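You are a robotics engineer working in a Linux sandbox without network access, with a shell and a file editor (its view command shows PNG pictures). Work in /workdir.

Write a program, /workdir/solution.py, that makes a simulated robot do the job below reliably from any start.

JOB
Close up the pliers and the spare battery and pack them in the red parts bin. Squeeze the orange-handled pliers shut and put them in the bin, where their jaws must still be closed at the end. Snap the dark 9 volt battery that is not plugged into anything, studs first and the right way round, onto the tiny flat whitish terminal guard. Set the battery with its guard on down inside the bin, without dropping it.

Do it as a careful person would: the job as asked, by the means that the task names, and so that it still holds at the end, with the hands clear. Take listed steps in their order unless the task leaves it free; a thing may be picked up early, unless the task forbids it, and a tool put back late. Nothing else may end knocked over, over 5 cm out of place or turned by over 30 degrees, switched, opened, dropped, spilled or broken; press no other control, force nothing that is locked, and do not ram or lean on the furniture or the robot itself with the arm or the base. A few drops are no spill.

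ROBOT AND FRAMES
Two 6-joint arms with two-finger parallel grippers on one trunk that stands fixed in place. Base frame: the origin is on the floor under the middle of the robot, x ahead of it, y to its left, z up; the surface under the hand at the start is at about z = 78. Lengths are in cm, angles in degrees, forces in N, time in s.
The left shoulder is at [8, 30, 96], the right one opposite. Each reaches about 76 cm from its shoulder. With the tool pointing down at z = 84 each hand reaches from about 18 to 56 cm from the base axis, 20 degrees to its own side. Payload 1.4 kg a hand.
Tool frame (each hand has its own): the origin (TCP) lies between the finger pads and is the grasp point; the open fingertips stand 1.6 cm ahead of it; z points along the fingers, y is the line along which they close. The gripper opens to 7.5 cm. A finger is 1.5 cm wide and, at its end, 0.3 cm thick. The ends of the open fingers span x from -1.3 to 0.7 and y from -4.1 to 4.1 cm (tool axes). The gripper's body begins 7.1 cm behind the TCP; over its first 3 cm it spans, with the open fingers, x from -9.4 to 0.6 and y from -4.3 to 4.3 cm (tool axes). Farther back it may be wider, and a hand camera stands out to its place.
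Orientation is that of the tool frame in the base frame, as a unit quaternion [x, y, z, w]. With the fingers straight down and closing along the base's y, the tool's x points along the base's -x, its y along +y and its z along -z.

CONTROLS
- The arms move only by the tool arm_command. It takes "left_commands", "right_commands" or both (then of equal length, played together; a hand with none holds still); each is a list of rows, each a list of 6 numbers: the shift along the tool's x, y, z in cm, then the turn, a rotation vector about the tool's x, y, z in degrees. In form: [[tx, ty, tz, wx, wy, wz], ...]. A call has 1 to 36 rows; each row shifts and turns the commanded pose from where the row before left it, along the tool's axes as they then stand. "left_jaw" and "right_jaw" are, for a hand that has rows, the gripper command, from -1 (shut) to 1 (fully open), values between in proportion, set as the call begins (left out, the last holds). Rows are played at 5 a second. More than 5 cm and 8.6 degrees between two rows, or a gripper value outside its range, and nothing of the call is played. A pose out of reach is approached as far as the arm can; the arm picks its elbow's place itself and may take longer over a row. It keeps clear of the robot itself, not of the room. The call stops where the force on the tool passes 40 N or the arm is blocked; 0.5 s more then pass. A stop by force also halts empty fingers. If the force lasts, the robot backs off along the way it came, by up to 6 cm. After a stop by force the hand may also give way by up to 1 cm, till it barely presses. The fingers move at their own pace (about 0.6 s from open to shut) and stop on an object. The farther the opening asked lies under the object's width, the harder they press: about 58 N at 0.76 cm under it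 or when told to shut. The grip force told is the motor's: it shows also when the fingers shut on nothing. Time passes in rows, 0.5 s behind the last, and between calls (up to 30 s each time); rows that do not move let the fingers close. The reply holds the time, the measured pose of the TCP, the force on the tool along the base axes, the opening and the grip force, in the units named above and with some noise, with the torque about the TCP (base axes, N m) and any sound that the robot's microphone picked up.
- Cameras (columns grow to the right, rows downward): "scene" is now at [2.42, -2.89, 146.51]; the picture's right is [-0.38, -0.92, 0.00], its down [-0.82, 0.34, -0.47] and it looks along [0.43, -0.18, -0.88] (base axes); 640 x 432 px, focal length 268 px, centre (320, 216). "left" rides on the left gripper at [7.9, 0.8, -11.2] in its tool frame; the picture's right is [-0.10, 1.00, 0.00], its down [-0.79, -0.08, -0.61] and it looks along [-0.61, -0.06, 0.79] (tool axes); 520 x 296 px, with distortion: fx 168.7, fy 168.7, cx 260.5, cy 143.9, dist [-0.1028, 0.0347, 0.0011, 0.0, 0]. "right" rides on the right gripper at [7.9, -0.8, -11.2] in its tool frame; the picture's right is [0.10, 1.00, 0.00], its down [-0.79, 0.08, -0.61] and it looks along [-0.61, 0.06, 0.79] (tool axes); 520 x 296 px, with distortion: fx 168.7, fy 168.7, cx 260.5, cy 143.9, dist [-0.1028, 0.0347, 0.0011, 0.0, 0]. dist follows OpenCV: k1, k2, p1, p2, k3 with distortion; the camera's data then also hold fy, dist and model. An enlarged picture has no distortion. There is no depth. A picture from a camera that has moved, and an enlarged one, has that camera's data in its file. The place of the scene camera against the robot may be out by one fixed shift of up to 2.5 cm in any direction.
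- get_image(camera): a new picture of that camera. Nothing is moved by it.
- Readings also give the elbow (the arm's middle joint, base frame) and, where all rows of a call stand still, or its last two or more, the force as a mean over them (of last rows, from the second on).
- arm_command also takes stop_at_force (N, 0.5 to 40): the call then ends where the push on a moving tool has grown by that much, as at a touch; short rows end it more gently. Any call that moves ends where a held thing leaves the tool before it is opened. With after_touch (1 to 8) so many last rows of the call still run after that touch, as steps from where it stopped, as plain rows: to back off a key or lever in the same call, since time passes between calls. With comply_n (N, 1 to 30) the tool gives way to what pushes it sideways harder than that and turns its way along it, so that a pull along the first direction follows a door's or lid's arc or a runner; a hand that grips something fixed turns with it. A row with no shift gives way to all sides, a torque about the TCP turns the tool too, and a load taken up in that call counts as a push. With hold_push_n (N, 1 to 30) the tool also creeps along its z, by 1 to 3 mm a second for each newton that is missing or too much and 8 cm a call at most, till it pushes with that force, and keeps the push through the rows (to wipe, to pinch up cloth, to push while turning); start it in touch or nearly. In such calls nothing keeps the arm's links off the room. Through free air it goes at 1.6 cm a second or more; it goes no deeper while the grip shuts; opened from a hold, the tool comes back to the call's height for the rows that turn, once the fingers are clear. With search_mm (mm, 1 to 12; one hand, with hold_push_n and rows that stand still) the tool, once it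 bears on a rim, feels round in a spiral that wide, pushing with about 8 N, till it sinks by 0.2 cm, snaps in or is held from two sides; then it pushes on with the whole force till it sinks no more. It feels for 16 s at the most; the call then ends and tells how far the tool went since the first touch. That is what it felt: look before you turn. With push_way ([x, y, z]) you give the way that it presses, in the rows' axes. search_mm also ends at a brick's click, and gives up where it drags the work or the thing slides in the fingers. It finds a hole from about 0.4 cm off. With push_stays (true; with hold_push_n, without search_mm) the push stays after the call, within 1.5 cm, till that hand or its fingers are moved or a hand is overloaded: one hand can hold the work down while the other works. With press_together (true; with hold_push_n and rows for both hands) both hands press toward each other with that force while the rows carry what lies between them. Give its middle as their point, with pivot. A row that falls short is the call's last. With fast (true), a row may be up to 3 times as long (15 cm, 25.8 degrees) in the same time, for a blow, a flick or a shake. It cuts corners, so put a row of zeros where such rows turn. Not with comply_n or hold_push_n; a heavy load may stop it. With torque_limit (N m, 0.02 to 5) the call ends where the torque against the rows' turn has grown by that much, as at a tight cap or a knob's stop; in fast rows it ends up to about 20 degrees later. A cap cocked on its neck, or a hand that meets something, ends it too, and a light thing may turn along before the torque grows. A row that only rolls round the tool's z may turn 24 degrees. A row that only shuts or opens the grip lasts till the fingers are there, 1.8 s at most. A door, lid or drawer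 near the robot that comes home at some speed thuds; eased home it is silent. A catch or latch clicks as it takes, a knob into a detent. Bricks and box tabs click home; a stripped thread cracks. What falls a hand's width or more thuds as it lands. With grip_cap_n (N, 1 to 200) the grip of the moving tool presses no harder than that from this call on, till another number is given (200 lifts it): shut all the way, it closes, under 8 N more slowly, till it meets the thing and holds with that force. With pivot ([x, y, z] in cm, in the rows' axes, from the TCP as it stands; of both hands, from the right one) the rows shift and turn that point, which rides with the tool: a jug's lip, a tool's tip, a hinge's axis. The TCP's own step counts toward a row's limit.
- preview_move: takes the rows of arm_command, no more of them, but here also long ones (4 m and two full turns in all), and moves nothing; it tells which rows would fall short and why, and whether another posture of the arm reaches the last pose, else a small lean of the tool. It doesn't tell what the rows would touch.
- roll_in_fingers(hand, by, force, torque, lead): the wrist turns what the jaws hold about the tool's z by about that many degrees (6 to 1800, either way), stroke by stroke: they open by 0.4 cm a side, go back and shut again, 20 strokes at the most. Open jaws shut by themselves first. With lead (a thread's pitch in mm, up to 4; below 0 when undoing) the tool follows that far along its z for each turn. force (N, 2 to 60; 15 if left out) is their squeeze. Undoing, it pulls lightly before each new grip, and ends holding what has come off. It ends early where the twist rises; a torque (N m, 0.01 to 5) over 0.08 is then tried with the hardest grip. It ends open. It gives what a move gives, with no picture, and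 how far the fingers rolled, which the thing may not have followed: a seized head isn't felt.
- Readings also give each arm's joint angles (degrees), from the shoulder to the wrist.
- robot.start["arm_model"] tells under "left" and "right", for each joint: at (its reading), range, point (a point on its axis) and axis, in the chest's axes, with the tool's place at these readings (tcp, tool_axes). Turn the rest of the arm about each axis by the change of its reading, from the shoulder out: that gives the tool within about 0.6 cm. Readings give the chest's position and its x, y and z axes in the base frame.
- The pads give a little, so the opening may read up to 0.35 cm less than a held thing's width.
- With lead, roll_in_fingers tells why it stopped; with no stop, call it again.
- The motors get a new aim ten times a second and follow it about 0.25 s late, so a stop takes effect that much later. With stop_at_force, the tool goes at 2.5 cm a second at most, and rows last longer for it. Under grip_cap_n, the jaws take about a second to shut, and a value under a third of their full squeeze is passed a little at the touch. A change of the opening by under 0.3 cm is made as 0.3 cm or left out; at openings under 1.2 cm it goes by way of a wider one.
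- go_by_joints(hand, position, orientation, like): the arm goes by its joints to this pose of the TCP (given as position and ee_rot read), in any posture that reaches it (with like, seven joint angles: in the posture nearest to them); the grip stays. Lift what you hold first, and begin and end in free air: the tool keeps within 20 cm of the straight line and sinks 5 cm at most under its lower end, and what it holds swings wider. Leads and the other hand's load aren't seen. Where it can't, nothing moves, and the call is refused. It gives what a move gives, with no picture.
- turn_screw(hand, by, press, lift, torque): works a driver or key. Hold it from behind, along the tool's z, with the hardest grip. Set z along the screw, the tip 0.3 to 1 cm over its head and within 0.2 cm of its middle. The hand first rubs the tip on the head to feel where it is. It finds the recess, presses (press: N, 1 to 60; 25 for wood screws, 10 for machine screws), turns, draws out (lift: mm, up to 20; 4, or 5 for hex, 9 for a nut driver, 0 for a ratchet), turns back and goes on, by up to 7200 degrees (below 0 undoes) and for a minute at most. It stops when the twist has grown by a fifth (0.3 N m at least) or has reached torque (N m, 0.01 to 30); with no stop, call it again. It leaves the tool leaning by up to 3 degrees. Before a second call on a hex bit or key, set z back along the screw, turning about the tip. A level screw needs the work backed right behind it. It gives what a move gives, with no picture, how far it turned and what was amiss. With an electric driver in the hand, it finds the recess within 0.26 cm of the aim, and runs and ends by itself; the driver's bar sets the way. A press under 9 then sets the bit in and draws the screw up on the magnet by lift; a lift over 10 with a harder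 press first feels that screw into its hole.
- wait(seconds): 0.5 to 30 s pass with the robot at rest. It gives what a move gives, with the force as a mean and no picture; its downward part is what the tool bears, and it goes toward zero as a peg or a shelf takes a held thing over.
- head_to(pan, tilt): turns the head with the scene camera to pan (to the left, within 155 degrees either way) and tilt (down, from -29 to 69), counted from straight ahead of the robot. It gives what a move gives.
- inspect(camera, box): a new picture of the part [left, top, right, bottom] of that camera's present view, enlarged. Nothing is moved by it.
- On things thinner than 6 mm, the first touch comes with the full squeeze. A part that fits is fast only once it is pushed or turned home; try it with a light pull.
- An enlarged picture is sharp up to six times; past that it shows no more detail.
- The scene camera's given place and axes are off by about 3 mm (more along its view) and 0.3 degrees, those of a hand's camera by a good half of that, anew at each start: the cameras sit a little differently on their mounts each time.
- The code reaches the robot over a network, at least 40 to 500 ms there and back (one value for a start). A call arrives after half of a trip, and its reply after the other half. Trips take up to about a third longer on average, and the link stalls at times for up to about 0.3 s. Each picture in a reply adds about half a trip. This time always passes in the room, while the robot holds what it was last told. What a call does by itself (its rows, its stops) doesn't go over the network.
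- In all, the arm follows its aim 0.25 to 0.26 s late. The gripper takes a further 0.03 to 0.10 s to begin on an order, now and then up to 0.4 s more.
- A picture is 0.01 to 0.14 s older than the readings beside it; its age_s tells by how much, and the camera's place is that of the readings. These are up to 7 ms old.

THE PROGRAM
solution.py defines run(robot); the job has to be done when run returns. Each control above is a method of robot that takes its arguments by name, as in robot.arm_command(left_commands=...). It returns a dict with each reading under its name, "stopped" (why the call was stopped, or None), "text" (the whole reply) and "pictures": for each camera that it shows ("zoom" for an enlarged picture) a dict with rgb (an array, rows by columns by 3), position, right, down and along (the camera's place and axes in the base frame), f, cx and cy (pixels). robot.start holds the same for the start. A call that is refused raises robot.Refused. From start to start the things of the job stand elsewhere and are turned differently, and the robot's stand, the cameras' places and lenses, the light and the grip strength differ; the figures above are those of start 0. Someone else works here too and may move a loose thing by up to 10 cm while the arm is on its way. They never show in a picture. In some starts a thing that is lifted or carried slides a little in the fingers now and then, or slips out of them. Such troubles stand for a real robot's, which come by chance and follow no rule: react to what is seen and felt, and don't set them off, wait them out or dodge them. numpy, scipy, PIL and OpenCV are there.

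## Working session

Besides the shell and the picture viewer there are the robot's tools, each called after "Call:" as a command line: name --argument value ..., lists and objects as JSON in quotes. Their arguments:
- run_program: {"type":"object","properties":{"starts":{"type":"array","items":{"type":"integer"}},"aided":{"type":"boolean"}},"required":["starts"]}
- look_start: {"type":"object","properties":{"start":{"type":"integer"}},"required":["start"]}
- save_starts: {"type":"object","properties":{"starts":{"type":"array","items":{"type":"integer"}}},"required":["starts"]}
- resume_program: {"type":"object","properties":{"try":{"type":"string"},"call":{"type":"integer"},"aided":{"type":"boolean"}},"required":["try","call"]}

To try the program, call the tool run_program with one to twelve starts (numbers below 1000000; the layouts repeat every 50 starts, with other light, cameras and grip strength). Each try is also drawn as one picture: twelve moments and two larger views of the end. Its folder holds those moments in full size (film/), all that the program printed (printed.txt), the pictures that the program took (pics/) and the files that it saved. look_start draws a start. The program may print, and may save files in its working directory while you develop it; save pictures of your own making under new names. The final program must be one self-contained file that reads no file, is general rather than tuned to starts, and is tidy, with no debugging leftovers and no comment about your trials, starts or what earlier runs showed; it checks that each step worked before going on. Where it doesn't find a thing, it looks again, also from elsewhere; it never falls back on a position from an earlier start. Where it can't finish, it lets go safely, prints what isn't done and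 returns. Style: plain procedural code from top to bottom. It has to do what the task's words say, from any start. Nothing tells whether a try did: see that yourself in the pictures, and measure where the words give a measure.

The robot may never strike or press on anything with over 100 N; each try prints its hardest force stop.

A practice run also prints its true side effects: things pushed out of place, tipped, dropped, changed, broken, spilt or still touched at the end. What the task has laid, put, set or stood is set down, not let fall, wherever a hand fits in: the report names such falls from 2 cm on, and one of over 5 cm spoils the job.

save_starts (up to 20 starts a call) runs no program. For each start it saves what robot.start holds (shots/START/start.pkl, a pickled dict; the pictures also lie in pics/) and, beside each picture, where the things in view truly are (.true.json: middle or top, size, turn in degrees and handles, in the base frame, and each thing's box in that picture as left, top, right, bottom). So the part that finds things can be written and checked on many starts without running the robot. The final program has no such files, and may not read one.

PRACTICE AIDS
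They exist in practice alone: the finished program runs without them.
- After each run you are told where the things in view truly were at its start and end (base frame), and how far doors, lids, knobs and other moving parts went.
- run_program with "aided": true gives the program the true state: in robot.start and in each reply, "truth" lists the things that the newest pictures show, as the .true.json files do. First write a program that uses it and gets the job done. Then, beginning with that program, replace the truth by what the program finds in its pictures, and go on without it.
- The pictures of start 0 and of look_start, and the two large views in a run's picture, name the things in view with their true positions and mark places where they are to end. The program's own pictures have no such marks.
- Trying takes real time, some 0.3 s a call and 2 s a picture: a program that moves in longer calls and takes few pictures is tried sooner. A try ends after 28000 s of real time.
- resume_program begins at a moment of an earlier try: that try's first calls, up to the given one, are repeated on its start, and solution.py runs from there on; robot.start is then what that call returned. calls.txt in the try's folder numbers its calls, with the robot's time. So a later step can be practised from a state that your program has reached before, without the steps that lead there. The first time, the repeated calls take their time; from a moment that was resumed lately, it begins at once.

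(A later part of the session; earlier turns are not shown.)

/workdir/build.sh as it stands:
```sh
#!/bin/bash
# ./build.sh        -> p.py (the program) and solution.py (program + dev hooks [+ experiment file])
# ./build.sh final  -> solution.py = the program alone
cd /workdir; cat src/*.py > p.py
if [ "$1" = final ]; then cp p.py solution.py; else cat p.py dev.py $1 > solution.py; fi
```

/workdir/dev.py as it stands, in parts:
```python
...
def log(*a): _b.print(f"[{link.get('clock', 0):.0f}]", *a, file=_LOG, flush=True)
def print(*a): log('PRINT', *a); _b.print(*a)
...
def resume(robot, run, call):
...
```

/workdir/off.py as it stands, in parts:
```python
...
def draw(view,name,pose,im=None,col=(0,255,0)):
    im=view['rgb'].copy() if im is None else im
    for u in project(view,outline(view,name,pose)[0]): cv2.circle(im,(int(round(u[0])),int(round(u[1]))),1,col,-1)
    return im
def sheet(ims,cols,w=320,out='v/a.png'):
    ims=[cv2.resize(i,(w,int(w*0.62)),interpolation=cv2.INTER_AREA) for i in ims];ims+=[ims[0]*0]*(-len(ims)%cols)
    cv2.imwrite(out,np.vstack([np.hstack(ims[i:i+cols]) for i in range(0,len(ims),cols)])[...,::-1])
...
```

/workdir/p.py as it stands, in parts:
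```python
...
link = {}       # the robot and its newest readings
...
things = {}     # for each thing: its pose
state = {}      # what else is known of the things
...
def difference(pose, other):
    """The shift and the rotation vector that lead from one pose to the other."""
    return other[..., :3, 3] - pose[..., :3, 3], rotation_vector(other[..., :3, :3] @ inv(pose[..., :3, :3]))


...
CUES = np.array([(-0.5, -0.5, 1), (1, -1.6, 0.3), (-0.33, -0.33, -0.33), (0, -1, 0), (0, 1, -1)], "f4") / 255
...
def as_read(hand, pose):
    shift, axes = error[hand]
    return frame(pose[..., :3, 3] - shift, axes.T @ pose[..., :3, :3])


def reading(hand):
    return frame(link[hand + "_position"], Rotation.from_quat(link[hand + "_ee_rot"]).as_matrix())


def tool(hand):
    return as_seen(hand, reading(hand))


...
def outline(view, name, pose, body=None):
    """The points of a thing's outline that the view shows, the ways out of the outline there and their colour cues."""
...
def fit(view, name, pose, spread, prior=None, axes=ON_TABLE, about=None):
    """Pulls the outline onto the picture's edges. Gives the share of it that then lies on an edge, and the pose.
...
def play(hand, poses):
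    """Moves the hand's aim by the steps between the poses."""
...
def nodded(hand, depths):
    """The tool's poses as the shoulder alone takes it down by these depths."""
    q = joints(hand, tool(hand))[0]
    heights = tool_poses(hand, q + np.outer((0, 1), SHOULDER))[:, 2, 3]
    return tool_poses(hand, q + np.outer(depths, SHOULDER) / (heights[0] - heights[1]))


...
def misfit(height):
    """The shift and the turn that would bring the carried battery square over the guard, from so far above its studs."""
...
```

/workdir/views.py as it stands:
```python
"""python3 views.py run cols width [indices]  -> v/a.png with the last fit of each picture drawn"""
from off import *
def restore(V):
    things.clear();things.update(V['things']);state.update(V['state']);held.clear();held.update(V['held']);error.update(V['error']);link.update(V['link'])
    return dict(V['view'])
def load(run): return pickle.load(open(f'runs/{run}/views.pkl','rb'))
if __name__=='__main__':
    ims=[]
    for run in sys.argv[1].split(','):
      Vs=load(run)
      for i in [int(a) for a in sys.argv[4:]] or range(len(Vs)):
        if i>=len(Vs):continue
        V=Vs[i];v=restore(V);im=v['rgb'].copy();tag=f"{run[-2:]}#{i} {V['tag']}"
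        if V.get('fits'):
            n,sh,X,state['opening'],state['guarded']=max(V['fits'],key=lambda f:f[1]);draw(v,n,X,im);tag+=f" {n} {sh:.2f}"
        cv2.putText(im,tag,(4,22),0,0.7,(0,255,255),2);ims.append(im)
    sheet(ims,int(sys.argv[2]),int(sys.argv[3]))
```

View /workdir/v/a.png

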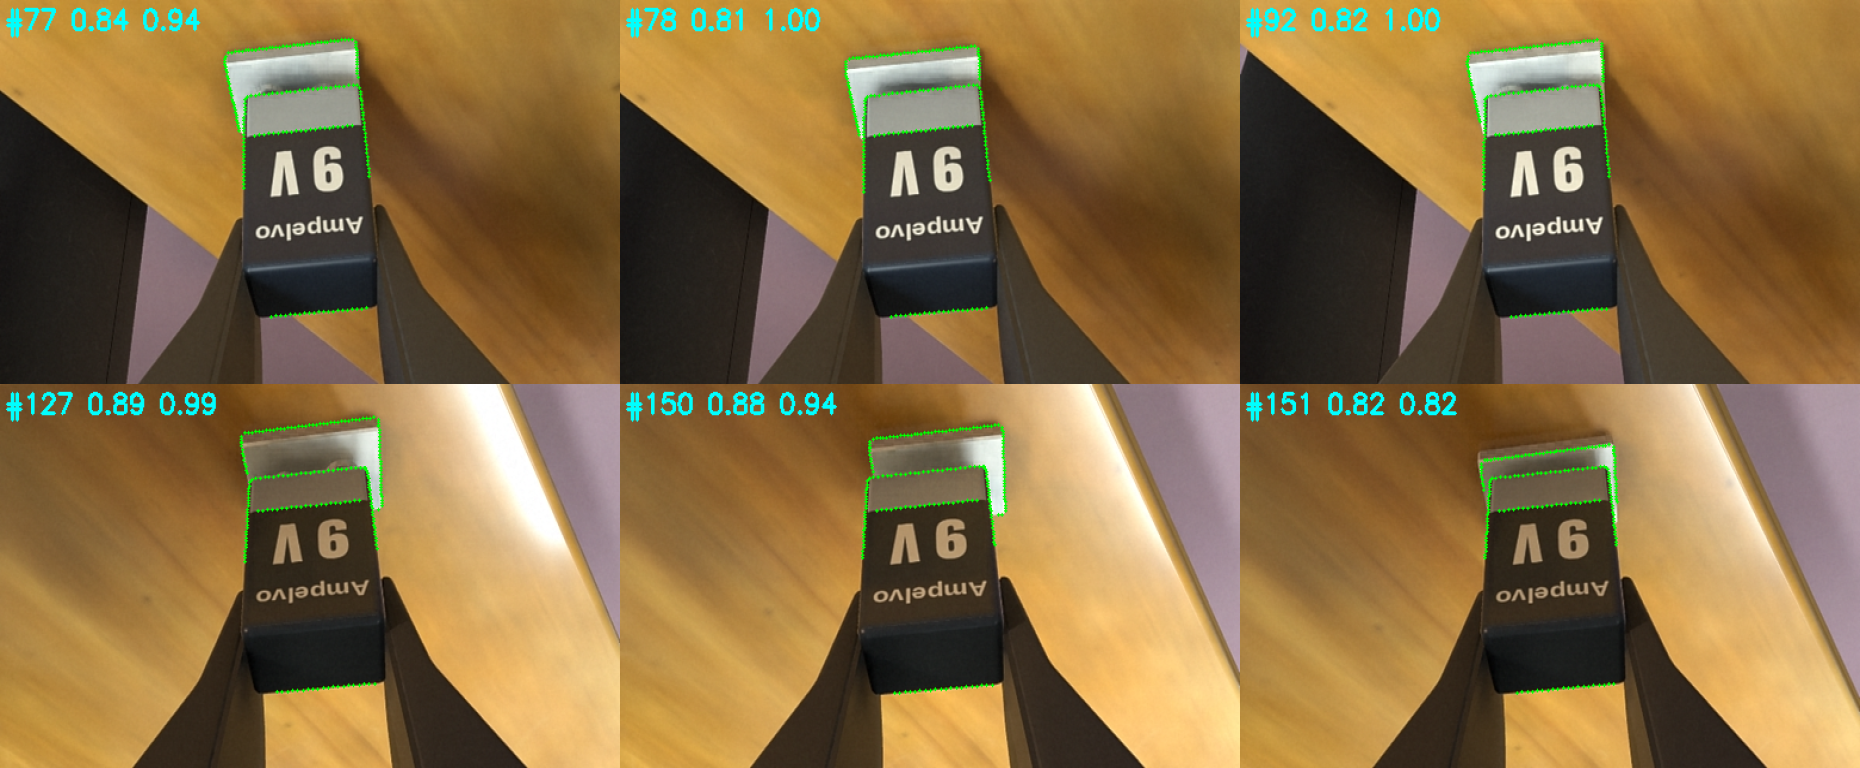

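```bash
cd /workdir && python3 - <<'E'
from views import *
Vs=load('027_start14')
for i in (74,75,76,77,78): print(i,Vs[i]['call'],Vs[i]['link']['clock'],reading('left')[:3,3] if restore(Vs[i]) else 0, link['left_joint angles'])
E
cat > x7.py <<'E'
def experiment(robot):
    resume(robot, '027_start14', CALL)
    hand = 'left'
    def tell(tag, h):
        s, a = misfit(h)
        log(tag, 'h', round(h, 2), 'tool', tool(hand)[:3, 3], 'q', link['left_joint angles'], 'guard', things['guard'][:2, 3], 'bat', things['battery'][:3, 3], 'F', link['left_contact_force'])
    level = tool(hand)[2, 3] - 0.32
    tell('A', 0.32)
    way = as_read(hand, nodded(hand, np.arange(0, 1.0, 0.07)))
    for k in range(10):
        play(hand, way[k:k + 2])
        tell(f'S{k}', max(tool(hand)[2, 3] - level, 0))
E
```

```text
74 331 416.8 [38.7 15.9 84.2] [21.3, 25.6, 0.0, 104.3, 53.8, 71.4, -103.9]
75 333 419.8 [38.9 15.8 83.4] [21.4, 26.5, 0.0, 104.8, 51.6, 71.5, -102.1]
76 335 422.7 [38.8 15.7 83.5] [21.6, 26.3, 0.0, 105.0, 51.4, 71.3, -101.8]
77 337 425.7 [38.9 15.8 83.4] [21.4, 26.5, 0.0, 104.8, 51.6, 71.3, -102.2]
78 339 427.7 [38.7 15.8 83.1] [21.4, 26.9, 0.0, 105.0, 51.5, 71.3, -102.0]
```

```bash
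cd /workdir && sed -i 's/CALL/337/' x7.py && ./build.sh x7.py && head -5 runs/027_start14/calls.txt && sed -n 335,341p runs/027_start14/calls.txt | cut -c1-200
```

```text
1 1.3 s head_to
2 1.6 s get_image
3 4.0 s arm_command
4 5.8 s arm_command
5 8.1 s arm_command
335 423.1 s inspect
336 425.7 s arm_command
337 426.1 s inspect
338 427.7 s arm_command
339 428.0 s inspect
340 430.2 s arm_command
341 432.3 s arm_command
```

Call:
resume_program --try "027_start14" --call 337 --aided true

```text
start 14: the program ran to its end; ended at 447 s after 26 calls; force stops 0; side effects: battery guard/cap is still touched; picture: runs/028_start14/film.png
truly, at the start (base frame, cm): pliers handle middle [37.9, -11.8, 78.9], turned to 30.0 degrees (shut 0.0, open 30.0); orange combination pliers middle [43.2, -13.1, 78.9], turned -98.0 degrees; battery terminal guard middle [38.5, 16.9, 78.3], turned 139.0 degrees; spare 9 volt battery middle [58.0, 20.0, 80.3], turned -90.0 degrees; short red wire middle [64.5, -26.6, 78.2], turned -116.0 degrees; red parts bin middle [60.0, -7.0, 84.2], turned 0.0 degrees; cream surface socket middle [74.9, 30.8, 80.0], turned -84.0 degrees; light blue cable middle [77.6, -35.9, 78.8]; white cable middle [80.4, -40.0, 79.2]; clear-handled screwdriver middle [78.4, -5.5, 78.8], turned 17.0 degrees; tall blue housing middle [66.5, 63.5, 81.2], turned -104.0 degrees; white switch third rocker middle [75.0, 4.2, 80.4], turned to 7.0 degrees (shut -7.0, open 7.0)
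truly, at the end (base frame, cm): orange combination pliers middle [62.5, -6.6, 79.3], turned -97.0 degrees; battery terminal guard middle [38.2, 16.5, 78.3], turned 150.0 degrees; spare 9 volt battery middle [38.4, 16.2, 80.9], turned 150.0 degrees; red parts bin middle [60.0, -6.3, 84.2], turned 0.0 degrees; cream surface socket middle [74.9, 30.8, 80.0], turned -84.0 degrees; white triple switch middle [76.9, 4.1, 79.2], turned -93.0 degrees
truly, parts that move: pliers handle turns from 0 (shut) to 30 (open) degrees: 30 at the start, -0 to 30 on the way, -0 at the end; white switch third rocker turns from -7 (shut) to 7 (open) degrees: 7 at the start, 7 to 7 on the way, 7 at the end; white switch second rocker turns from -7 (shut) to 7 (open) degrees: 7 at the start, 7 to 7 on the way, 7 at the end; white switch first rocker turns from -7 (shut) to 7 (open) degrees: -7 at the start, -7 to -7 on the way, -7 at the end
```

```bash
cd /workdir && grep -v "fit #" runs/028_start14/log.txt | sed 's/  */ /g' | cut -c1-220
```

```text
[428] text 2 taken
[428] text 3 taken
[428] text 4 taken
[428] misfit -> h 0.32 off [-0.18 0.08] yaw 0.0 F [-1.0, 0.3, 1.9] TRUE [38.6, 16.2, 81.2] y150.0 t1 [38.4, 16.3, 78.3] y150.0 t0
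[428] A h 0.32 tool [39.14 18.51 83.47] q [21.4, 26.5, 0.0, 104.9, 51.6, 71.3, -102.2] guard [38.71 18.24] bat [38.88 18.16 78.78] F [-1.0, 0.3, 1.9]
[432] misfit -> h 0.30 off [-0.17 0.07] yaw -0.0 F [-1.3, 1.1, 1.3] TRUE [38.6, 16.2, 81.1] y150.0 t1 [38.4, 16.3, 78.3] y150.0 t0
[432] S0 h 0.3 tool [39.13 18.52 83.45] q [21.4, 26.5, 0.0, 104.9, 51.6, 71.3, -102.2] guard [38.71 18.23] bat [38.88 18.16 78.77] F [-1.3, 1.1, 1.3]
[434] misfit -> h 0.08 off [-0.18 0.18] yaw 0.1 F [-3.0, 0.4, -0.5] TRUE [38.4, 16.2, 80.9] y150.0 t1 [38.3, 16.5, 78.3] y150.0 t0
[434] S1 h 0.08 tool [38.98 18.61 83.23] q [21.3, 26.9, 0.0, 105.0, 51.7, 71.3, -102.2] guard [38.53 18.39] bat [38.72 18.22 78.55] F [-3.0, 0.4, -0.5]
[435] misfit -> h 0.08 off [-0.19 0.19] yaw 0.1 F [-2.1, 0.0, 2.4] TRUE [38.4, 16.2, 80.9] y150.0 t1 [38.2, 16.5, 78.3] y150.0 t0
[435] S2 h 0.08 tool [38.98 18.59 83.23] q [21.4, 26.9, 0.0, 105.0, 51.6, 71.3, -102.1] guard [38.52 18.4 ] bat [38.71 18.22 78.56] F [-2.1, 0.0, 2.4]
[437] misfit -> h 0.08 off [-0.19 0.19] yaw 0.0 F [-0.8, -0.1, 1.5] TRUE [38.4, 16.2, 80.9] y150.0 t1 [38.2, 16.5, 78.3] y150.0 t0
[437] S3 h 0.08 tool [39. 18.59 83.23] q [21.4, 26.9, 0.0, 105.0, 51.6, 71.3, -102.1] guard [38.54 18.4 ] bat [38.73 18.21 78.55] F [-0.8, -0.1, 1.5]
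[438] misfit -> h 0.08 off [-0.19 0.19] yaw -0.0 F [0.8, -0.7, 2.4] TRUE [38.4, 16.2, 80.9] y150.0 t1 [38.2, 16.5, 78.3] y150.0 t0
[438] S4 h 0.08 tool [39. 18.57 83.23] q [21.4, 26.9, 0.0, 105.0, 51.5, 71.3, -102.1] guard [38.55 18.38] bat [38.74 18.2 78.54] F [0.8, -0.7, 2.4]
[440] misfit -> h 0.07 off [-0.19 0.2 ] yaw -0.0 F [-1.1, -0.2, 2.2] TRUE [38.4, 16.2, 80.9] y150.0 t1 [38.2, 16.5, 78.3] y150.0 t0
[440] S5 h 0.07 tool [38.99 18.6 83.22] q [21.3, 26.9, 0.0, 105.0, 51.6, 71.2, -102.1] guard [38.54 18.41] bat [38.73 18.21 78.54] F [-1.1, -0.2, 2.2]
[442] misfit -> h 0.07 off [-0.19 0.2 ] yaw -0.0 F [-1.4, -0.4, 2.7] TRUE [38.4, 16.2, 80.9] y150.0 t1 [38.2, 16.5, 78.3] y150.0 t0
[442] S6 h 0.07 tool [38.99 18.6 83.22] q [21.3, 26.9, 0.0, 105.0, 51.6, 71.2, -102.1] guard [38.54 18.42] bat [38.72 18.22 78.54] F [-1.4, -0.4, 2.7]
[443] misfit -> h 0.06 off [-0.18 0.2 ] yaw -0.0 F [-0.4, 0.3, 2.8] TRUE [38.4, 16.2, 80.9] y150.0 t1 [38.2, 16.5, 78.3] y150.0 t0
[443] S7 h 0.06 tool [39. 18.6 83.21] q [21.3, 26.9, 0.0, 105.0, 51.6, 71.2, -102.1] guard [38.56 18.42] bat [38.74 18.22 78.53] F [-0.4, 0.3, 2.8]
[445] misfit -> h 0.06 off [-0.18 0.2 ] yaw -0.1 F [2.4, -1.0, 4.9] TRUE [38.4, 16.2, 80.9] y150.0 t1 [38.2, 16.5, 78.3] y150.0 t0
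[445] S8 h 0.06 tool [39.01 18.58 83.21] q [21.4, 26.9, 0.0, 105.0, 51.5, 71.2, -102.0] guard [38.57 18.4 ] bat [38.76 18.2 78.54] F [2.4, -1.0, 4.9]
[446] misfit -> h 0.06 off [-0.18 0.2 ] yaw -0.2 F [1.4, 0.3, 4.0] TRUE [38.4, 16.2, 80.9] y150.0 t1 [38.2, 16.5, 78.3] y150.0 t0
[446] S9 h 0.06 tool [39.01 18.58 83.21] q [21.3, 26.9, 0.0, 105.0, 51.5, 71.2, -102.0] guard [38.57 18.4 ] bat [38.76 18.19 78.54] F [1.4, 0.3, 4.0]
[446] END calls 26 real 46 cpu 3 {'wait': (1, 2.65), 'get_image': (3, 1.28), 'inspect': (12, 1.25), 'arm_command': (10, 2.24)}
[446] truth bin [60.0, -6.3, 84.2] y0.0 t0
[446] truth battery [38.4, 16.2, 80.9] y150.0 t1
[446] truth guard [38.2, 16.5, 78.3] y150.0 t0
[446] truth pliers [62.5, -6.6, 79.3] y-97.0 t0 pivot [60.7, -10.6, 79.3] open -0.0
```

```bash
cd /workdir; ls bak runs; for r in 023 024 025 026; do echo == $r; grep -h "misfit\|MISS\|!!\|press ->" runs/${r}_start39/log.txt | sed 's/  */ /g' | cut -c1-150 | head -50; done
```

```text
bak:
src1
src_1713
src_c3

runs:
002_start1
004_start0
005_start1
006_start16
006_start8
007_start9
008_start9
009_start9
010_start12
011_start8
012_start2
012_start28
012_start31
012_start6
013_start32
014_start0
014_start7
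015_start0
015_start13
015_start7
016_start0
016_start1
016_start12
016_start14
016_start22
016_start7
017_start0
017_start7
018_start0
018_start12
018_start15
018_start7
018_start8
018_start9
019_start0
019_start1
019_start14
019_start22
019_start7
019_start8
020_start0
020_start14
020_start22
020_start23
020_start3
020_start39
021_start0
021_start22
021_start23
021_start3
021_start39
021_start6
022_start22
022_start29
022_start3
022_start39
022_start6
022_start7
023_start39
024_start39
025_start39
026_start39
027_start0
027_start1
027_start12
027_start14
027_start22
027_start31
028_start14
== 023
[214] misfit -> h 0.00 off [-0.13 -0.24] yaw -0.4 F [-0.2, 0.4, 3.5] TRUE [41.5, 16.4, 80.9] y151.0 t2 [41.4, 16.1, 78.3] y151.0 t0
[234] misfit -> h 0.00 off [-0.15 -0.25] yaw -1.4 F [1.8, 1.0, 10.4] TRUE [41.8, 16.3, 81.0] y152.0 t3 [41.8, 16.0, 78.3] y150.0 t0
[252] misfit -> h 0.00 off [-0.15 -0.25] yaw -1.1 F [1.3, 2.6, 10.4] TRUE [42.1, 16.1, 81.0] y152.0 t4 [42.1, 15.8, 78.3] y150.0 t0
== 024
== 025
[205] misfit -> h 1.00 off [-0.11 -0.08] yaw 1.1 F [-2.7, 0.4, 0.7] TRUE [41.5, 16.3, 81.9] y150.0 t1 [41.4, 16.1, 78.3] y151.0 t0
[208] misfit -> h 0.00 off [-0.19 -0.14] yaw -0.0 F [1.1, -0.6, 4.7] TRUE [41.5, 16.3, 80.9] y151.0 t1 [41.3, 16.1, 78.3] y151.0 t0
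[208] MISS [-0.19 -0.14] z -0.01 bias [0. 0.]
[211] misfit -> h 1.12 off [-0.13 -0.05] yaw -0.1 F [-1.8, 1.4, 1.5] TRUE [41.4, 16.2, 82.1] y151.0 t1 [41.3, 16.1, 78.3] y151.0 t0
[214] misfit -> h 0.00 off [ 0.01 -0.01] yaw -21.8 F [-0.8, -0.2, 3.5] TRUE [41.5, 16.0, 81.0] y152.0 t4 [41.5, 15.9, 78.3] y129.0 t0
[214] MISS [ 0.01 -0.01] z -0.04 bias [-0.19 -0.14]
[217] misfit -> h 1.05 off [-0.03 0.19] yaw -22.0 F [-0.3, 0.4, 2.9] TRUE [41.2, 16.1, 82.0] y152.0 t3 [41.1, 16.1, 78.3] y129.0 t0
[221] misfit -> h 0.00 off [-0.05 0.36] yaw -2.2 F [1.3, -0.8, 4.8] TRUE [41.2, 15.9, 81.0] y132.0 t3 [41.1, 16.1, 78.3] y129.0 t0
[221] MISS [-0.05 0.36] z -0.07 bias [-0.18 -0.15]
[224] misfit -> h 1.01 off [0.22 0.36] yaw -2.5 F [0.5, 0.1, 1.6] TRUE [40.9, 15.9, 82.0] y132.0 t3 [41.1, 16.1, 78.3] y129.0 t0
[225] misfit -> h 0.00 off [0.82 0.36] yaw -1.1 F [-0.7, 0.3, -1.4] TRUE [40.9, 16.2, 82.0] y131.0 t3 [41.1, 16.1, 78.3] y129.0 t0
[225] MISS [0.82 0.36] z 1.04 bias [-0.21 0.03]
[227] misfit -> h 3.91 off [0.26 0.48] yaw 0.6 F [0.0, 0.1, -3.3] TRUE [40.9, 15.8, 84.9] y129.0 t2 [41.1, 16.1, 78.3] y129.0 t0
 miss = misfit(0)[0]
 File "solution.py", line 1049, in misfit
== 026
[205] misfit -> h 1.22 off [-0.35 0.23] yaw 1.3 F [-3.6, 1.0, 0.6] TRUE [41.8, 16.1, 82.2] y150.0 t2 [41.5, 16.1, 78.3] y151.0 t0
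[207] misfit -> h 0.43 off [-0.2 -0.04] yaw 0.0 F [0.1, -0.5, 0.9] TRUE [41.6, 16.3, 81.4] y151.0 t2 [41.5, 16.1, 78.3] y151.0 t0
[210] misfit -> h 0.25 off [-0.06 0.14] yaw -0.1 F [-0.2, 0.1, 0.7] TRUE [41.5, 16.1, 81.3] y151.0 t2 [41.5, 16.1, 78.3] y151.0 t0
[213] misfit -> h 0.38 off [-0.31 0.11] yaw -0.1 F [0.9, -0.8, 1.9] TRUE [41.8, 16.1, 81.4] y151.0 t2 [41.5, 16.1, 78.3] y151.0 t0
[216] misfit -> h 0.42 off [-0.13 -0.05] yaw 0.0 F [0.2, -0.7, 1.4] TRUE [41.6, 16.3, 81.4] y151.0 t2 [41.5, 16.1, 78.3] y151.0 t0
[218] misfit -> h 0.29 off [-0.25 0.05] yaw 0.1 F [1.9, -0.5, 1.0] TRUE [41.7, 16.2, 81.3] y151.0 t2 [41.5, 16.1, 78.3] y151.0 t0
[221] misfit -> h 0.38 off [-0.11 -0.01] yaw 0.0 F [0.2, 0.0, 0.8] TRUE [41.5, 16.2, 81.4] y151.0 t2 [41.5, 16.1, 78.3] y151.0 t0
[224] misfit -> h 0.29 off [-0.1 0.19] yaw -0.3 F [0.4, -0.2, 1.1] TRUE [41.5, 16.0, 81.3] y152.0 t2 [41.5, 16.1, 78.3] y151.0 t0
[226] misfit -> h 0.00 off [ 0.03 -0.1 ] yaw -3.3 F [-7.3, 2.0, 1.5] TRUE [41.4, 16.2, 80.9] y152.0 t2 [41.4, 16.1, 78.3] y148.0 t0
[226] MISS [ 0.03 -0.1 ] z -0.15 arc [-0.45 0.19]
[228] misfit -> h 1.28 off [-0.06 0.21] yaw -3.3 F [-0.2, -1.4, 1.6] TRUE [41.3, 16.1, 82.3] y151.0 t1 [41.2, 16.2, 78.3] y148.0 t0
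[231] misfit -> h 0.14 off [-0.07 -0.04] yaw 0.2 F [-0.5, 0.5, 0.7] TRUE [41.3, 16.4, 81.1] y148.0 t1 [41.2, 16.2, 78.3] y148.0 t0
[234] misfit -> h 0.52 off [-0.21 0.12] yaw -0.1 F [0.2, -0.7, 1.8] TRUE [41.4, 16.2, 81.5] y148.0 t1 [41.2, 16.2, 78.3] y148.0 t0
[236] misfit -> h 0.00 off [ 0.05 -0.11] yaw -0.2 F [-3.3, 0.7, 1.5] TRUE [41.2, 16.3, 80.9] y149.0 t1 [41.2, 16.3, 78.3] y148.0 t0
[236] MISS [ 0.05 -0.11] z -0.12 arc [-0.45 0.19]
[238] misfit -> h 1.01 off [-0.07 0.05] yaw 0.1 F [0.2, -0.5, 1.3] TRUE [41.2, 16.3, 82.0] y148.0 t1 [41.1, 16.3, 78.3] y148.0 t0
[241] misfit -> h 0.39 off [-0.13 0.03] yaw -0.0 F [0.4, 0.5, 0.7] TRUE [41.3, 16.3, 81.3] y148.0 t1 [41.1, 16.3, 78.3] y148.0 t0
[244] misfit -> h 0.37 off [-0.17 0.13] yaw 0.1 F [-0.8, 0.3, 1.8] TRUE [41.3, 16.2, 81.3] y148.0 t1 [41.1, 16.3, 78.3] y148.0 t0
[247] misfit -> h 0.40 off [-0.15 0.05] yaw -0.0 F [0.4, -0.5, 1.2] TRUE [41.3, 16.3, 81.4] y148.0 t1 [41.1, 16.3, 78.3] y148.0 t0
[248] misfit -> h 0.00 off [ 0.05 -0.09] yaw -0.0 F [-3.5, 0.2, 1.6] TRUE [41.1, 16.4, 80.9] y148.0 t2 [41.0, 16.4, 78.3] y148.0 t0
[248] MISS [ 0.05 -0.09] z -0.1 arc [-0.45 0.19]
[251] misfit -> h 1.12 off [-0.2 0.01] yaw 0.1 F [-2.4, 1.7, 1.2] TRUE [41.1, 16.5, 82.0] y148.0 t2 [40.9, 16.5, 78.3] y148.0 t0
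[254] misfit -> h 0.29 off [-0.1 0.05] yaw -0.1 F [3.9, -1.7, -0.1] TRUE [41.0, 16.4, 81.2] y148.0 t2 [40.9, 16.5, 78.3] y148.0 t0
[256] misfit -> h 0.00 off [-0.04 -0.04] yaw -0.1 F [-2.1, 0.5, 2.2] TRUE [40.9, 16.4, 80.9] y148.0 t2 [40.8, 16.4, 78.3] y148.0 t0
[256] MISS [-0.04 -0.04] z -0.07 arc [-0.46 0.19]
[259] misfit -> h 1.20 off [-0.13 0.07] yaw -0.4 F [-0.4, 0.1, 0.9] TRUE [40.9, 16.5, 82.1] y149.0 t3 [40.7, 16.5, 78.3] y148.0 t0
[261] misfit -> h 0.41 off [-0.19 0.04] yaw 0.1 F [0.2, -0.7, 1.4] TRUE [40.9, 16.4, 81.3] y148.0 t3 [40.7, 16.5, 78.3] y148.0 t0
[263] misfit -> h 0.00 off [-0.02 -0.04] yaw 0.1 F [-4.9, 0.9, 2.8] TRUE [40.7, 16.5, 80.9] y148.0 t3 [40.6, 16.5, 78.3] y148.0 t0
[263] MISS [-0.02 -0.04] z -0.01 arc [-0.46 0.19]
```

```bash
cd /workdir && grep -l "slipped" runs/*/log.txt; grep -h "check_grip" runs/*/log.txt | awk '{print $5}' | sort -n | awk '{a[NR]=$1} END {print NR, a[int(NR*.5)], a[int(NR*.75)], a[int(NR*.9)], a[NR]}'; grep -H "not where it was" runs/*/log.txt | cut -c1-100; grep -H "check_grip" runs/*/log.txt | awk '$5>0.6' | sed 's/  */ /g' | cut -c1-210
```

```text
288 0.12 0.22 0.49 4.29
runs/016_start1/log.txt:[280] PRINT Trouble: the battery is not where it was.
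runs/016_start12/log.txt:[27] PRINT Trouble: the pliers is not where it was.
runs/016_start7/log.txt:[246] PRINT Trouble: the battery is not where it was.
runs/019_start22/log.txt:[69] Trouble the guard is not where it was
runs/019_start22/log.txt:[90] Trouble the guard is not where it was
runs/019_start22/log.txt:[111] Trouble the guard is not where it was
runs/019_start22/log.txt:    raise Trouble(f"the {name} is not where it was")
runs/019_start22/log.txt:<run_path>.Trouble: the guard is not where it was
runs/021_start39/log.txt:[56] Trouble the guard is not where it was
runs/021_start39/log.txt:[109] Trouble the guard is not where it was
runs/021_start39/log.txt:[161] Trouble the guard is not where it was
runs/021_start6/log.txt:[176] Trouble the guard is not where it was
runs/027_start1/log.txt:[69] PRINT Trouble: the pliers is not where it was.
runs/027_start1/log.txt:[116] PRINT Trouble: the pliers is not where it was.
runs/027_start1/log.txt:[432] PRINT Trouble: the pliers is not where it was.
runs/027_start1/log.txt:[528] PRINT Trouble: the pliers is not where it was.
runs/027_start1/log.txt:[638] PRINT Trouble: the pliers is not where it was.
runs/027_start12/log.txt:[29] PRINT Trouble: the pliers is not where it was.
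runs/027_start12/log.txt:[243] PRINT Trouble: the battery is not where it was.
runs/027_start31/log.txt:[30] PRINT Trouble: the pliers is not where it was.
runs/014_start0/log.txt:[88] check_grip -> slid 2.07 gap 6.36 in tool [-4. 0.24 2.46] now [ 31.88 -22.15 81.96] y-49.3 t0.4 TRUE [31.2, -19.1, 82.9] y-49.0 t0 pivot [33.0, -23.1, 82.9] open -0.0
runs/014_start0/log.txt:[200] check_grip -> slid 2.24 gap 6.34 in tool [-3.08 0.28 1.8 ] now [49.3 -4.62 87.22] y95.9 t17.9 TRUE [49.1, -6.2, 87.4] y98.0 t12 pivot [49.7, -1.9, 86.8] open -0.0
runs/014_start0/log.txt:[210] check_grip -> slid 1.16 gap 6.34 in tool [-3.19 0.26 1.82] now [48.98 -3.65 87.86] y102.6 t7.1 TRUE [49.2, -5.6, 87.8] y104.0 t5 pivot [49.5, -1.1, 87.9] open -0.0
runs/014_start0/log.txt:[219] check_grip -> slid 0.72 gap 6.34 in tool [-3.28 0.23 1.79] now [47.23 -4.42 91.15] y102.6 t11.7 TRUE [47.0, -7.1, 91.1] y103.0 t10 pivot [47.3, -2.6, 91.4] open -0.0
runs/014_start0/log.txt:[254] check_grip -> slid 1.06 gap 6.34 in tool [-3.73 0.3 2.14] now [49.05 -0.99 82.81] y98.1 t3.2 TRUE [49.2, -2.8, 82.8] y98.0 t2 pivot [49.9, 1.6, 82.9] open -0.0
runs/014_start0/log.txt:[273] check_grip -> slid 3.44 gap 6.34 in tool [-3.18 0.28 1.65] now [49.42 -2.18 83.54] y95.8 t6.0 TRUE [49.4, -3.5, 83.2] y97.0 t3 pivot [50.2, 0.8, 83.4] open -0.0
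runs/014_start0/log.txt:[299] check_grip -> slid 0.79 gap 6.34 in tool [-3.12 0.24 1.76] now [49.22 -1.5 82.42] y96.1 t3.1 TRUE [49.1, -3.0, 81.9] y95.0 t10 pivot [50.0, 1.3, 82.5] open -0.0
runs/014_start7/log.txt:[83] check_grip -> slid 1.32 gap 6.48 in tool [ 3.84 -0.23 0.4 ] now [ 35.5 -21.63 81.95] y-91.4 t0.2 TRUE [38.3, -16.1, 82.7] y-91.0 t0 pivot [36.9, -20.4, 82.7] open -0.0
runs/016_start0/log.txt:[258] check_grip -> slid 4.03 gap 2.53 in tool [-3.42 -0.01 4.7 ] now [31.65 12.08 82.41] y138.0 t39.5 TRUE [35.2, 15.4, 84.8] y138.0 t7
runs/016_start1/log.txt:[114] check_grip -> slid 1.34 gap 6.31 in tool [-3.78 0.14 3.13] now [54.58 3.88 92.78] y-66.3 t11.9 TRUE [56.2, 8.3, 93.2] y-66.0 t12 pivot [56.8, 4.0, 93.7] open -0.0
runs/016_start1/log.txt:[250] check_grip -> slid 1.05 gap 1.62 in tool [ 0.54 -0.18 4.83] now [39.35 15.13 82.47] y105.9 t14.2 TRUE [41.4, 16.7, 84.9] y106.0 t1
runs/016_start12/log.txt:[144] check_grip -> slid 1.30 gap 6.35 in tool [ 3.81 -0.22 2.57] now [ 41.46 -17.05 81.72] y-37.3 t2.1 TRUE [38.2, -13.0, 82.7] y-36.0 t1 pivot [40.9, -16.6, 82.7] open -0.0
runs/016_start14/log.txt:[93] check_grip -> slid 0.64 gap 6.5 in tool [ 3.58 -0.12 -0.84] now [ 42.2 -15.98 81.95] y-82.0 t0.8 TRUE [42.2, -12.5, 82.7] y-81.0 t1 pivot [41.6, -16.9, 82.8] open -0.0
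runs/016_start22/log.txt:[87] check_grip -> slid 0.79 gap 6.48 in tool [ 3.74 -0.18 -0.32] now [ 37.1 -18.24 82.01] y-78.3 t1.0 TRUE [36.5, -14.8, 82.8] y-78.0 t1 pivot [36.2, -19.2, 82.8] open -0.0
runs/016_start22/log.txt:[224] check_grip -> slid 3.03 gap 1.63 in tool [-3.77 0.03 4.24] now [42.17 3.63 82.11] y50.7 t37.2 TRUE [43.1, 4.4, 85.3] y51.0 t2
runs/016_start22/log.txt:[228] check_grip -> slid 1.62 gap 1.63 in tool [-4.56 0.12 4.18] now [43.42 5.04 82.08] y50.8 t19.7 TRUE [43.7, 3.9, 87.3] y52.0 t40
runs/016_start7/log.txt:[74] check_grip -> slid 0.73 gap 6.48 in tool [ 3.87 -0.26 0.34] now [ 35.36 -21.87 81.91] y-90.4 t0.2 TRUE [38.0, -16.3, 82.7] y-90.0 t0 pivot [36.7, -20.5, 82.7] open -0.0
runs/027_start0/log.txt:[455] check_grip -> slid 4.29 gap 2.53 in tool [-3.78 -0.04 4.73] now [ 48.68 -12.07 82.55] y90.9 t37.1 TRUE [45.7, -12.1, 85.4] y90.0 t1
runs/027_start0/log.txt:[507] check_grip -> slid 3.33 gap 2.53 in tool [-5.92 -0.02 2.86] now [51.13 -8.51 87.58] y-155.2 t46.7 TRUE [53.4, -13.7, 91.6] y-155.0 t31
runs/027_start0/log.txt:[539] check_grip -> slid 3.40 gap 2.53 in tool [-5.42 0.01 -0.12] now [ 52.17 -16.26 89.15] y-3.6 t50.3 TRUE [53.4, -12.7, 93.2] y-4.0 t65
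runs/027_start12/log.txt:[146] check_grip -> slid 0.92 gap 6.5 in tool [-2.89 0.32 3.68] now [ 39.07 -19.97 81.9 ] y-24.2 t1.4 TRUE [35.2, -16.3, 82.9] y-24.0 t0 pivot [38.5, -19.2, 82.8] open -0.0
runs/027_start22/log.txt:[280] check_grip -> slid 1.43 gap 1.93 in tool [0.31 0.06 1.33] now [44.27 5.74 82.3 ] y50.9 t32.8 TRUE [42.9, 4.4, 82.1] y51.0 t0
runs/027_start31/log.txt:[437] check_grip -> slid 1.52 gap 6.25 in tool [-2.84 0.02 3.41] now [35.74 -4.31 81.82] y-88.4 t5.9 TRUE [38.7, -1.4, 83.4] y-82.0 t3 pivot [38.0, -5.8, 83.5] open -0.0
```

```bash
cd /workdir && cat off.py && cat > t32.py <<'E'
from views import *
Vs=load('027_start1');ims=[]
for i in (22,23):
    V=Vs[i];v=restore(V)
    for spread in ((3,3,0.6,0.2,0.2,10),(3,3,1.5,4,4,10)):
        p=things['pliers']
        for k in range(3):
            sh,p=fit(v,'pliers',p,spread)
        print(i,spread,round(sh,2),*difference(things['pliers'],p))
        im=v['rgb'].copy();draw(v,'pliers',p,im);ims.append(im)
for i in (75,134):
    V=Vs[i];v=restore(V);n,sh,X,state['opening'],_=max(V['fits'],key=lambda f:f[1])
    for f in (1,-1):
        state['face']=f;print(i,sh,len(outline(v,'pliers',X)[0]),X[:3,3])
    im=v['rgb'].copy();draw(v,'pliers',X,im);ims.append(im)
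V=Vs[2];v=restore(V);print(len(outline(v,'pliers',V['fits'][-1][2])[0]))
sheet(ims,3,560)
E
python3 t32.py
```

```text
"""offline helpers"""
import json,time,pickle,sys
import p
from p import *
np.set_printoptions(precision=1,suppress=True,linewidth=190)
NAMES={'bin':'red parts bin','battery':'spare 9 volt battery','guard':'battery terminal guard'}
def truth_of(T):
    fl=lambda c,y:frame([c[0],c[1],78],turn('z',y))
    W={n:fl(T[k]['centre'],T[k]['yaw']) for n,k in NAMES.items() if k in T}
    if 'pliers handle' in T:W['pliers']=fl(T['pliers handle']['pivot'],T['orange combination pliers']['yaw']+15)
    return W
def truth(s):
    T={}
    for c in ('scene','left','right'):
        for t in json.load(open(f'shots/{s}/pics/000_{c}.true.json'))['things']: T[t['name']]=t
    return truth_of(T)
def reset():
    things.clear();held.clear();state.update({'opening':30,'face':1,'guarded':False,'head error':0.})
    for h in SIDE: error[h]=(np.zeros(3),np.eye(3))
def yaw(X): return np.degrees(np.arctan2(X[1,0],X[0,0]))
def draw(view,name,pose,im=None,col=(0,255,0)):
    im=view['rgb'].copy() if im is None else im
    for u in project(view,outline(view,name,pose)[0]): cv2.circle(im,(int(round(u[0])),int(round(u[1]))),1,col,-1)
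    return im
def sheet(ims,cols,w=320,out='v/a.png'):
    ims=[cv2.resize(i,(w,int(w*0.62)),interpolation=cv2.INTER_AREA) for i in ims];ims+=[ims[0]*0]*(-len(ims)%cols)
    cv2.imwrite(out,np.vstack([np.hstack(ims[i:i+cols]) for i in range(0,len(ims),cols)])[...,::-1])
class Crop:
    def __init__(s,pics):s.pics=pics
    def inspect(s,camera,box):
        c=s.pics[camera];H,W=c['rgb'].shape[:2];k=min(W/(box[2]-box[0]),2.5)
        M=np.array([[k,0,-k*box[0]],[0,k,-k*box[1]]],float)
        return {'pictures':{'zoom':dict(c,rgb=cv2.warpAffine(c['rgb'],M,(int(k*(box[2]-box[0])),int(k*(box[3]-box[1]))),flags=cv2.INTER_CUBIC),f=c['f']*k,cx=k*(c['cx']-box[0]),cy=k*(c['cy']-box[1]))}}
22 (3, 3, 0.6, 0.2, 0.2, 10) 0.73 [ 0.1 -0.1  0.1] [ 0.1 -0.  -0.2]
22 (3, 3, 1.5, 4, 4, 10) 0.74 [ 0.1 -0.  -0. ] [ 1.9 -0.5 -0.4]
23 (3, 3, 0.6, 0.2, 0.2, 10) 0.62 [-0.1 -0.1  0.2] [0.  0.  0.5]
23 (3, 3, 1.5, 4, 4, 10) 0.56 [ 0.3  0.3 -1.2] [-4.7 -0.8 -2.4]
75 0.7321428571428571 50 [68.4 -6.1 77.9]
75 0.7321428571428571 56 [68.4 -6.1 77.9]
134 0.8181818181818182 66 [58.2 -9.7 77.9]
134 0.8181818181818182 46 [58.2 -9.7 77.9]
214
```

View /workdir/v/a.png

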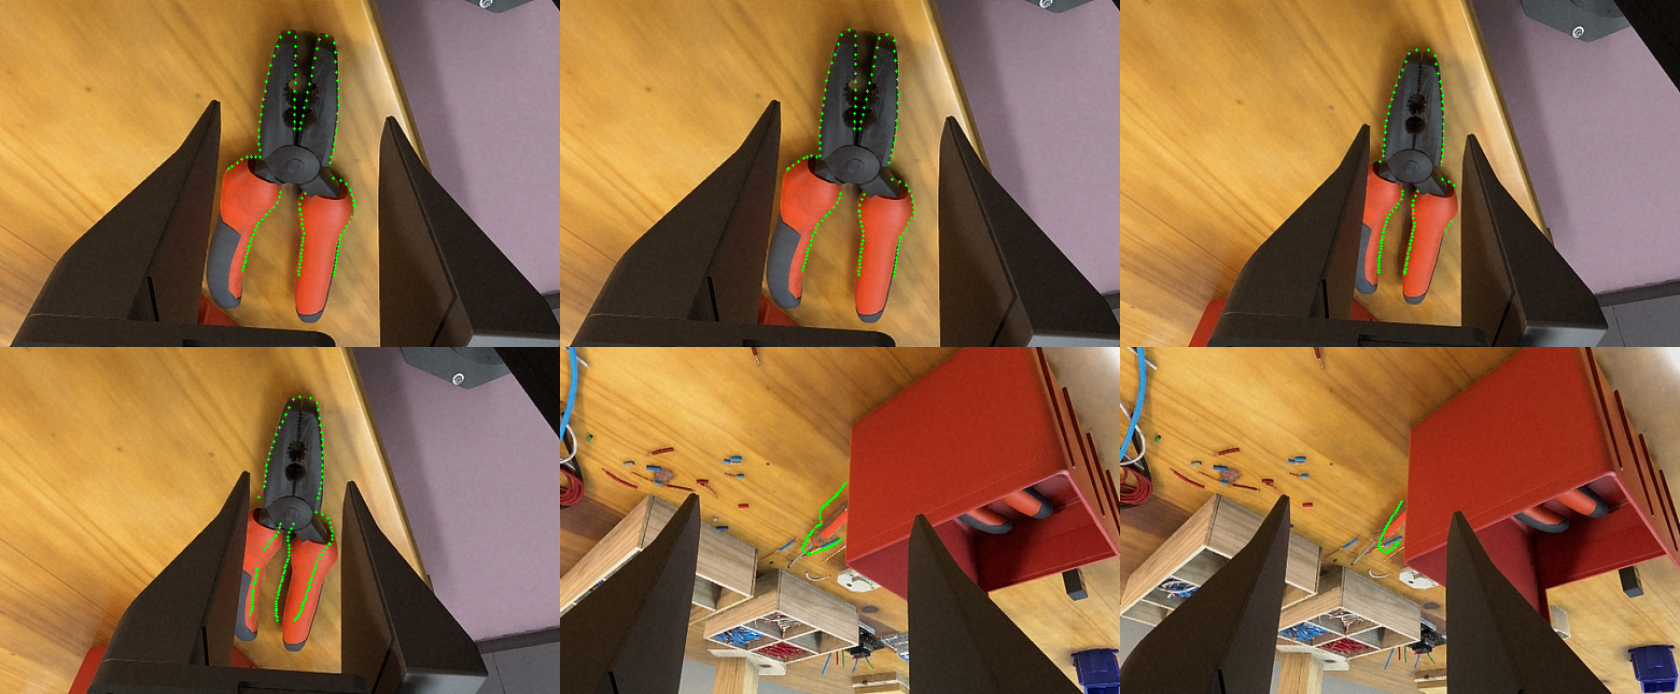

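```bash
cd /workdir && cat > t33.py <<'E'
from views import *
import glob,collections
np.set_printoptions(precision=2)
items=[]
for r in sorted(glob.glob('runs/027_*'))+sorted(glob.glob('runs/016_*')):
    try: Vs=load(r[5:])
    except Exception as e: print(r,e); continue
    for i,V in enumerate(Vs):
        f=[f for f in V.get('fits',[]) if f[0]=='pliers']
        if f and max(x[1] for x in f)>0.25: items.append((r[5:],i,V,max(f,key=lambda x:x[1])))
pickle.dump(items,open('/tmp/pl.pkl','wb'));print(len(items))
E
python3 t33.py; cat > t34.py <<'E'
from views import *
import collections
items=pickle.load(open('/tmp/pl.pkl','rb'))
base=p.CUES.copy()
for label,g,r in (('old',(0,-1,0),(0,1,-1)),('u',(0.26,-1.3,1.04),(-0.4,2,-1.6)),('mix',(0.18,-1.25,0.7),(-0.35,1.6,-0.6)),('mix2',(0.1,-1.1,0.4),(-0.25,1.3,-0.2))):
    p.CUES[3]=np.array(g)/255;p.CUES[4]=np.array(r)/255
    R=collections.defaultdict(list)
    for run,i,V,f in items:
        v=restore(V);state.setdefault('face',1);state['opening']=f[3]
        if run=='027_start1' and i>70: continue
        if V['tag']=='scene': things.pop('pliers',None)
        if 'bin' not in things: continue
        sh,X=fit(v,'pliers',f[2],(0.3,0.3,0.3,1,1,2))
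        cues=outline(v,'pliers',X)[2]
        R[V['tag']=='scene',bool(held),(cues==4).mean()>0.3 if len(cues) else False].append((sh,len(cues)))
    print(label)
    for k in sorted(R): a=np.array(R[k]);print('  scene,held,red',[int(x) for x in k],len(a),'share',np.percentile(a[:,0],(0,10,50,90)).round(2).tolist(),'n',np.percentile(a[:,1],(0,10,50)).round().tolist())
E
python3 t34.py
```

```text
146
old
  scene,held,red [0, 0, 0] 68 share [0.31, 0.8, 0.89, 0.94] n [63.0, 73.0, 114.0]
  scene,held,red [0, 0, 1] 10 share [0.61, 0.62, 0.68, 0.8] n [162.0, 176.0, 208.0]
  scene,held,red [0, 1, 0] 13 share [0.47, 0.57, 0.81, 0.95] n [94.0, 105.0, 165.0]
  scene,held,red [0, 1, 1] 31 share [0.29, 0.6, 0.77, 0.92] n [66.0, 93.0, 152.0]
  scene,held,red [1, 0, 0] 17 share [0.67, 0.71, 0.8, 0.85] n [184.0, 204.0, 217.0]
u
  scene,held,red [0, 0, 0] 68 share [0.12, 0.81, 0.96, 0.98] n [62.0, 73.0, 114.0]
  scene,held,red [0, 0, 1] 10 share [0.51, 0.53, 0.71, 0.97] n [162.0, 176.0, 208.0]
  scene,held,red [0, 1, 0] 13 share [0.46, 0.51, 0.8, 0.94] n [96.0, 105.0, 166.0]
  scene,held,red [0, 1, 1] 31 share [0.16, 0.43, 0.82, 0.94] n [69.0, 93.0, 149.0]
  scene,held,red [1, 0, 0] 17 share [0.8, 0.82, 0.9, 0.95] n [184.0, 203.0, 218.0]
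mix
  scene,held,red [0, 0, 0] 68 share [0.25, 0.83, 0.94, 0.97] n [62.0, 73.0, 114.0]
  scene,held,red [0, 0, 1] 10 share [0.43, 0.49, 0.52, 0.81] n [161.0, 174.0, 210.0]
  scene,held,red [0, 1, 0] 13 share [0.46, 0.53, 0.88, 0.96] n [94.0, 105.0, 166.0]
  scene,held,red [0, 1, 1] 31 share [0.26, 0.7, 0.8, 0.9] n [65.0, 92.0, 151.0]
  scene,held,red [1, 0, 0] 17 share [0.76, 0.79, 0.85, 0.94] n [184.0, 204.0, 217.0]
mix2
  scene,held,red [0, 0, 0] 68 share [0.29, 0.83, 0.92, 0.96] n [62.0, 73.0, 114.0]
  scene,held,red [0, 0, 1] 10 share [0.47, 0.49, 0.54, 0.72] n [161.0, 175.0, 210.0]
  scene,held,red [0, 1, 0] 13 share [0.46, 0.54, 0.89, 0.97] n [94.0, 105.0, 165.0]
  scene,held,red [0, 1, 1] 31 share [0.3, 0.61, 0.77, 0.86] n [63.0, 92.0, 152.0]
  scene,held,red [1, 0, 0] 17 share [0.71, 0.75, 0.84, 0.9] n [184.0, 204.0, 217.0]
```

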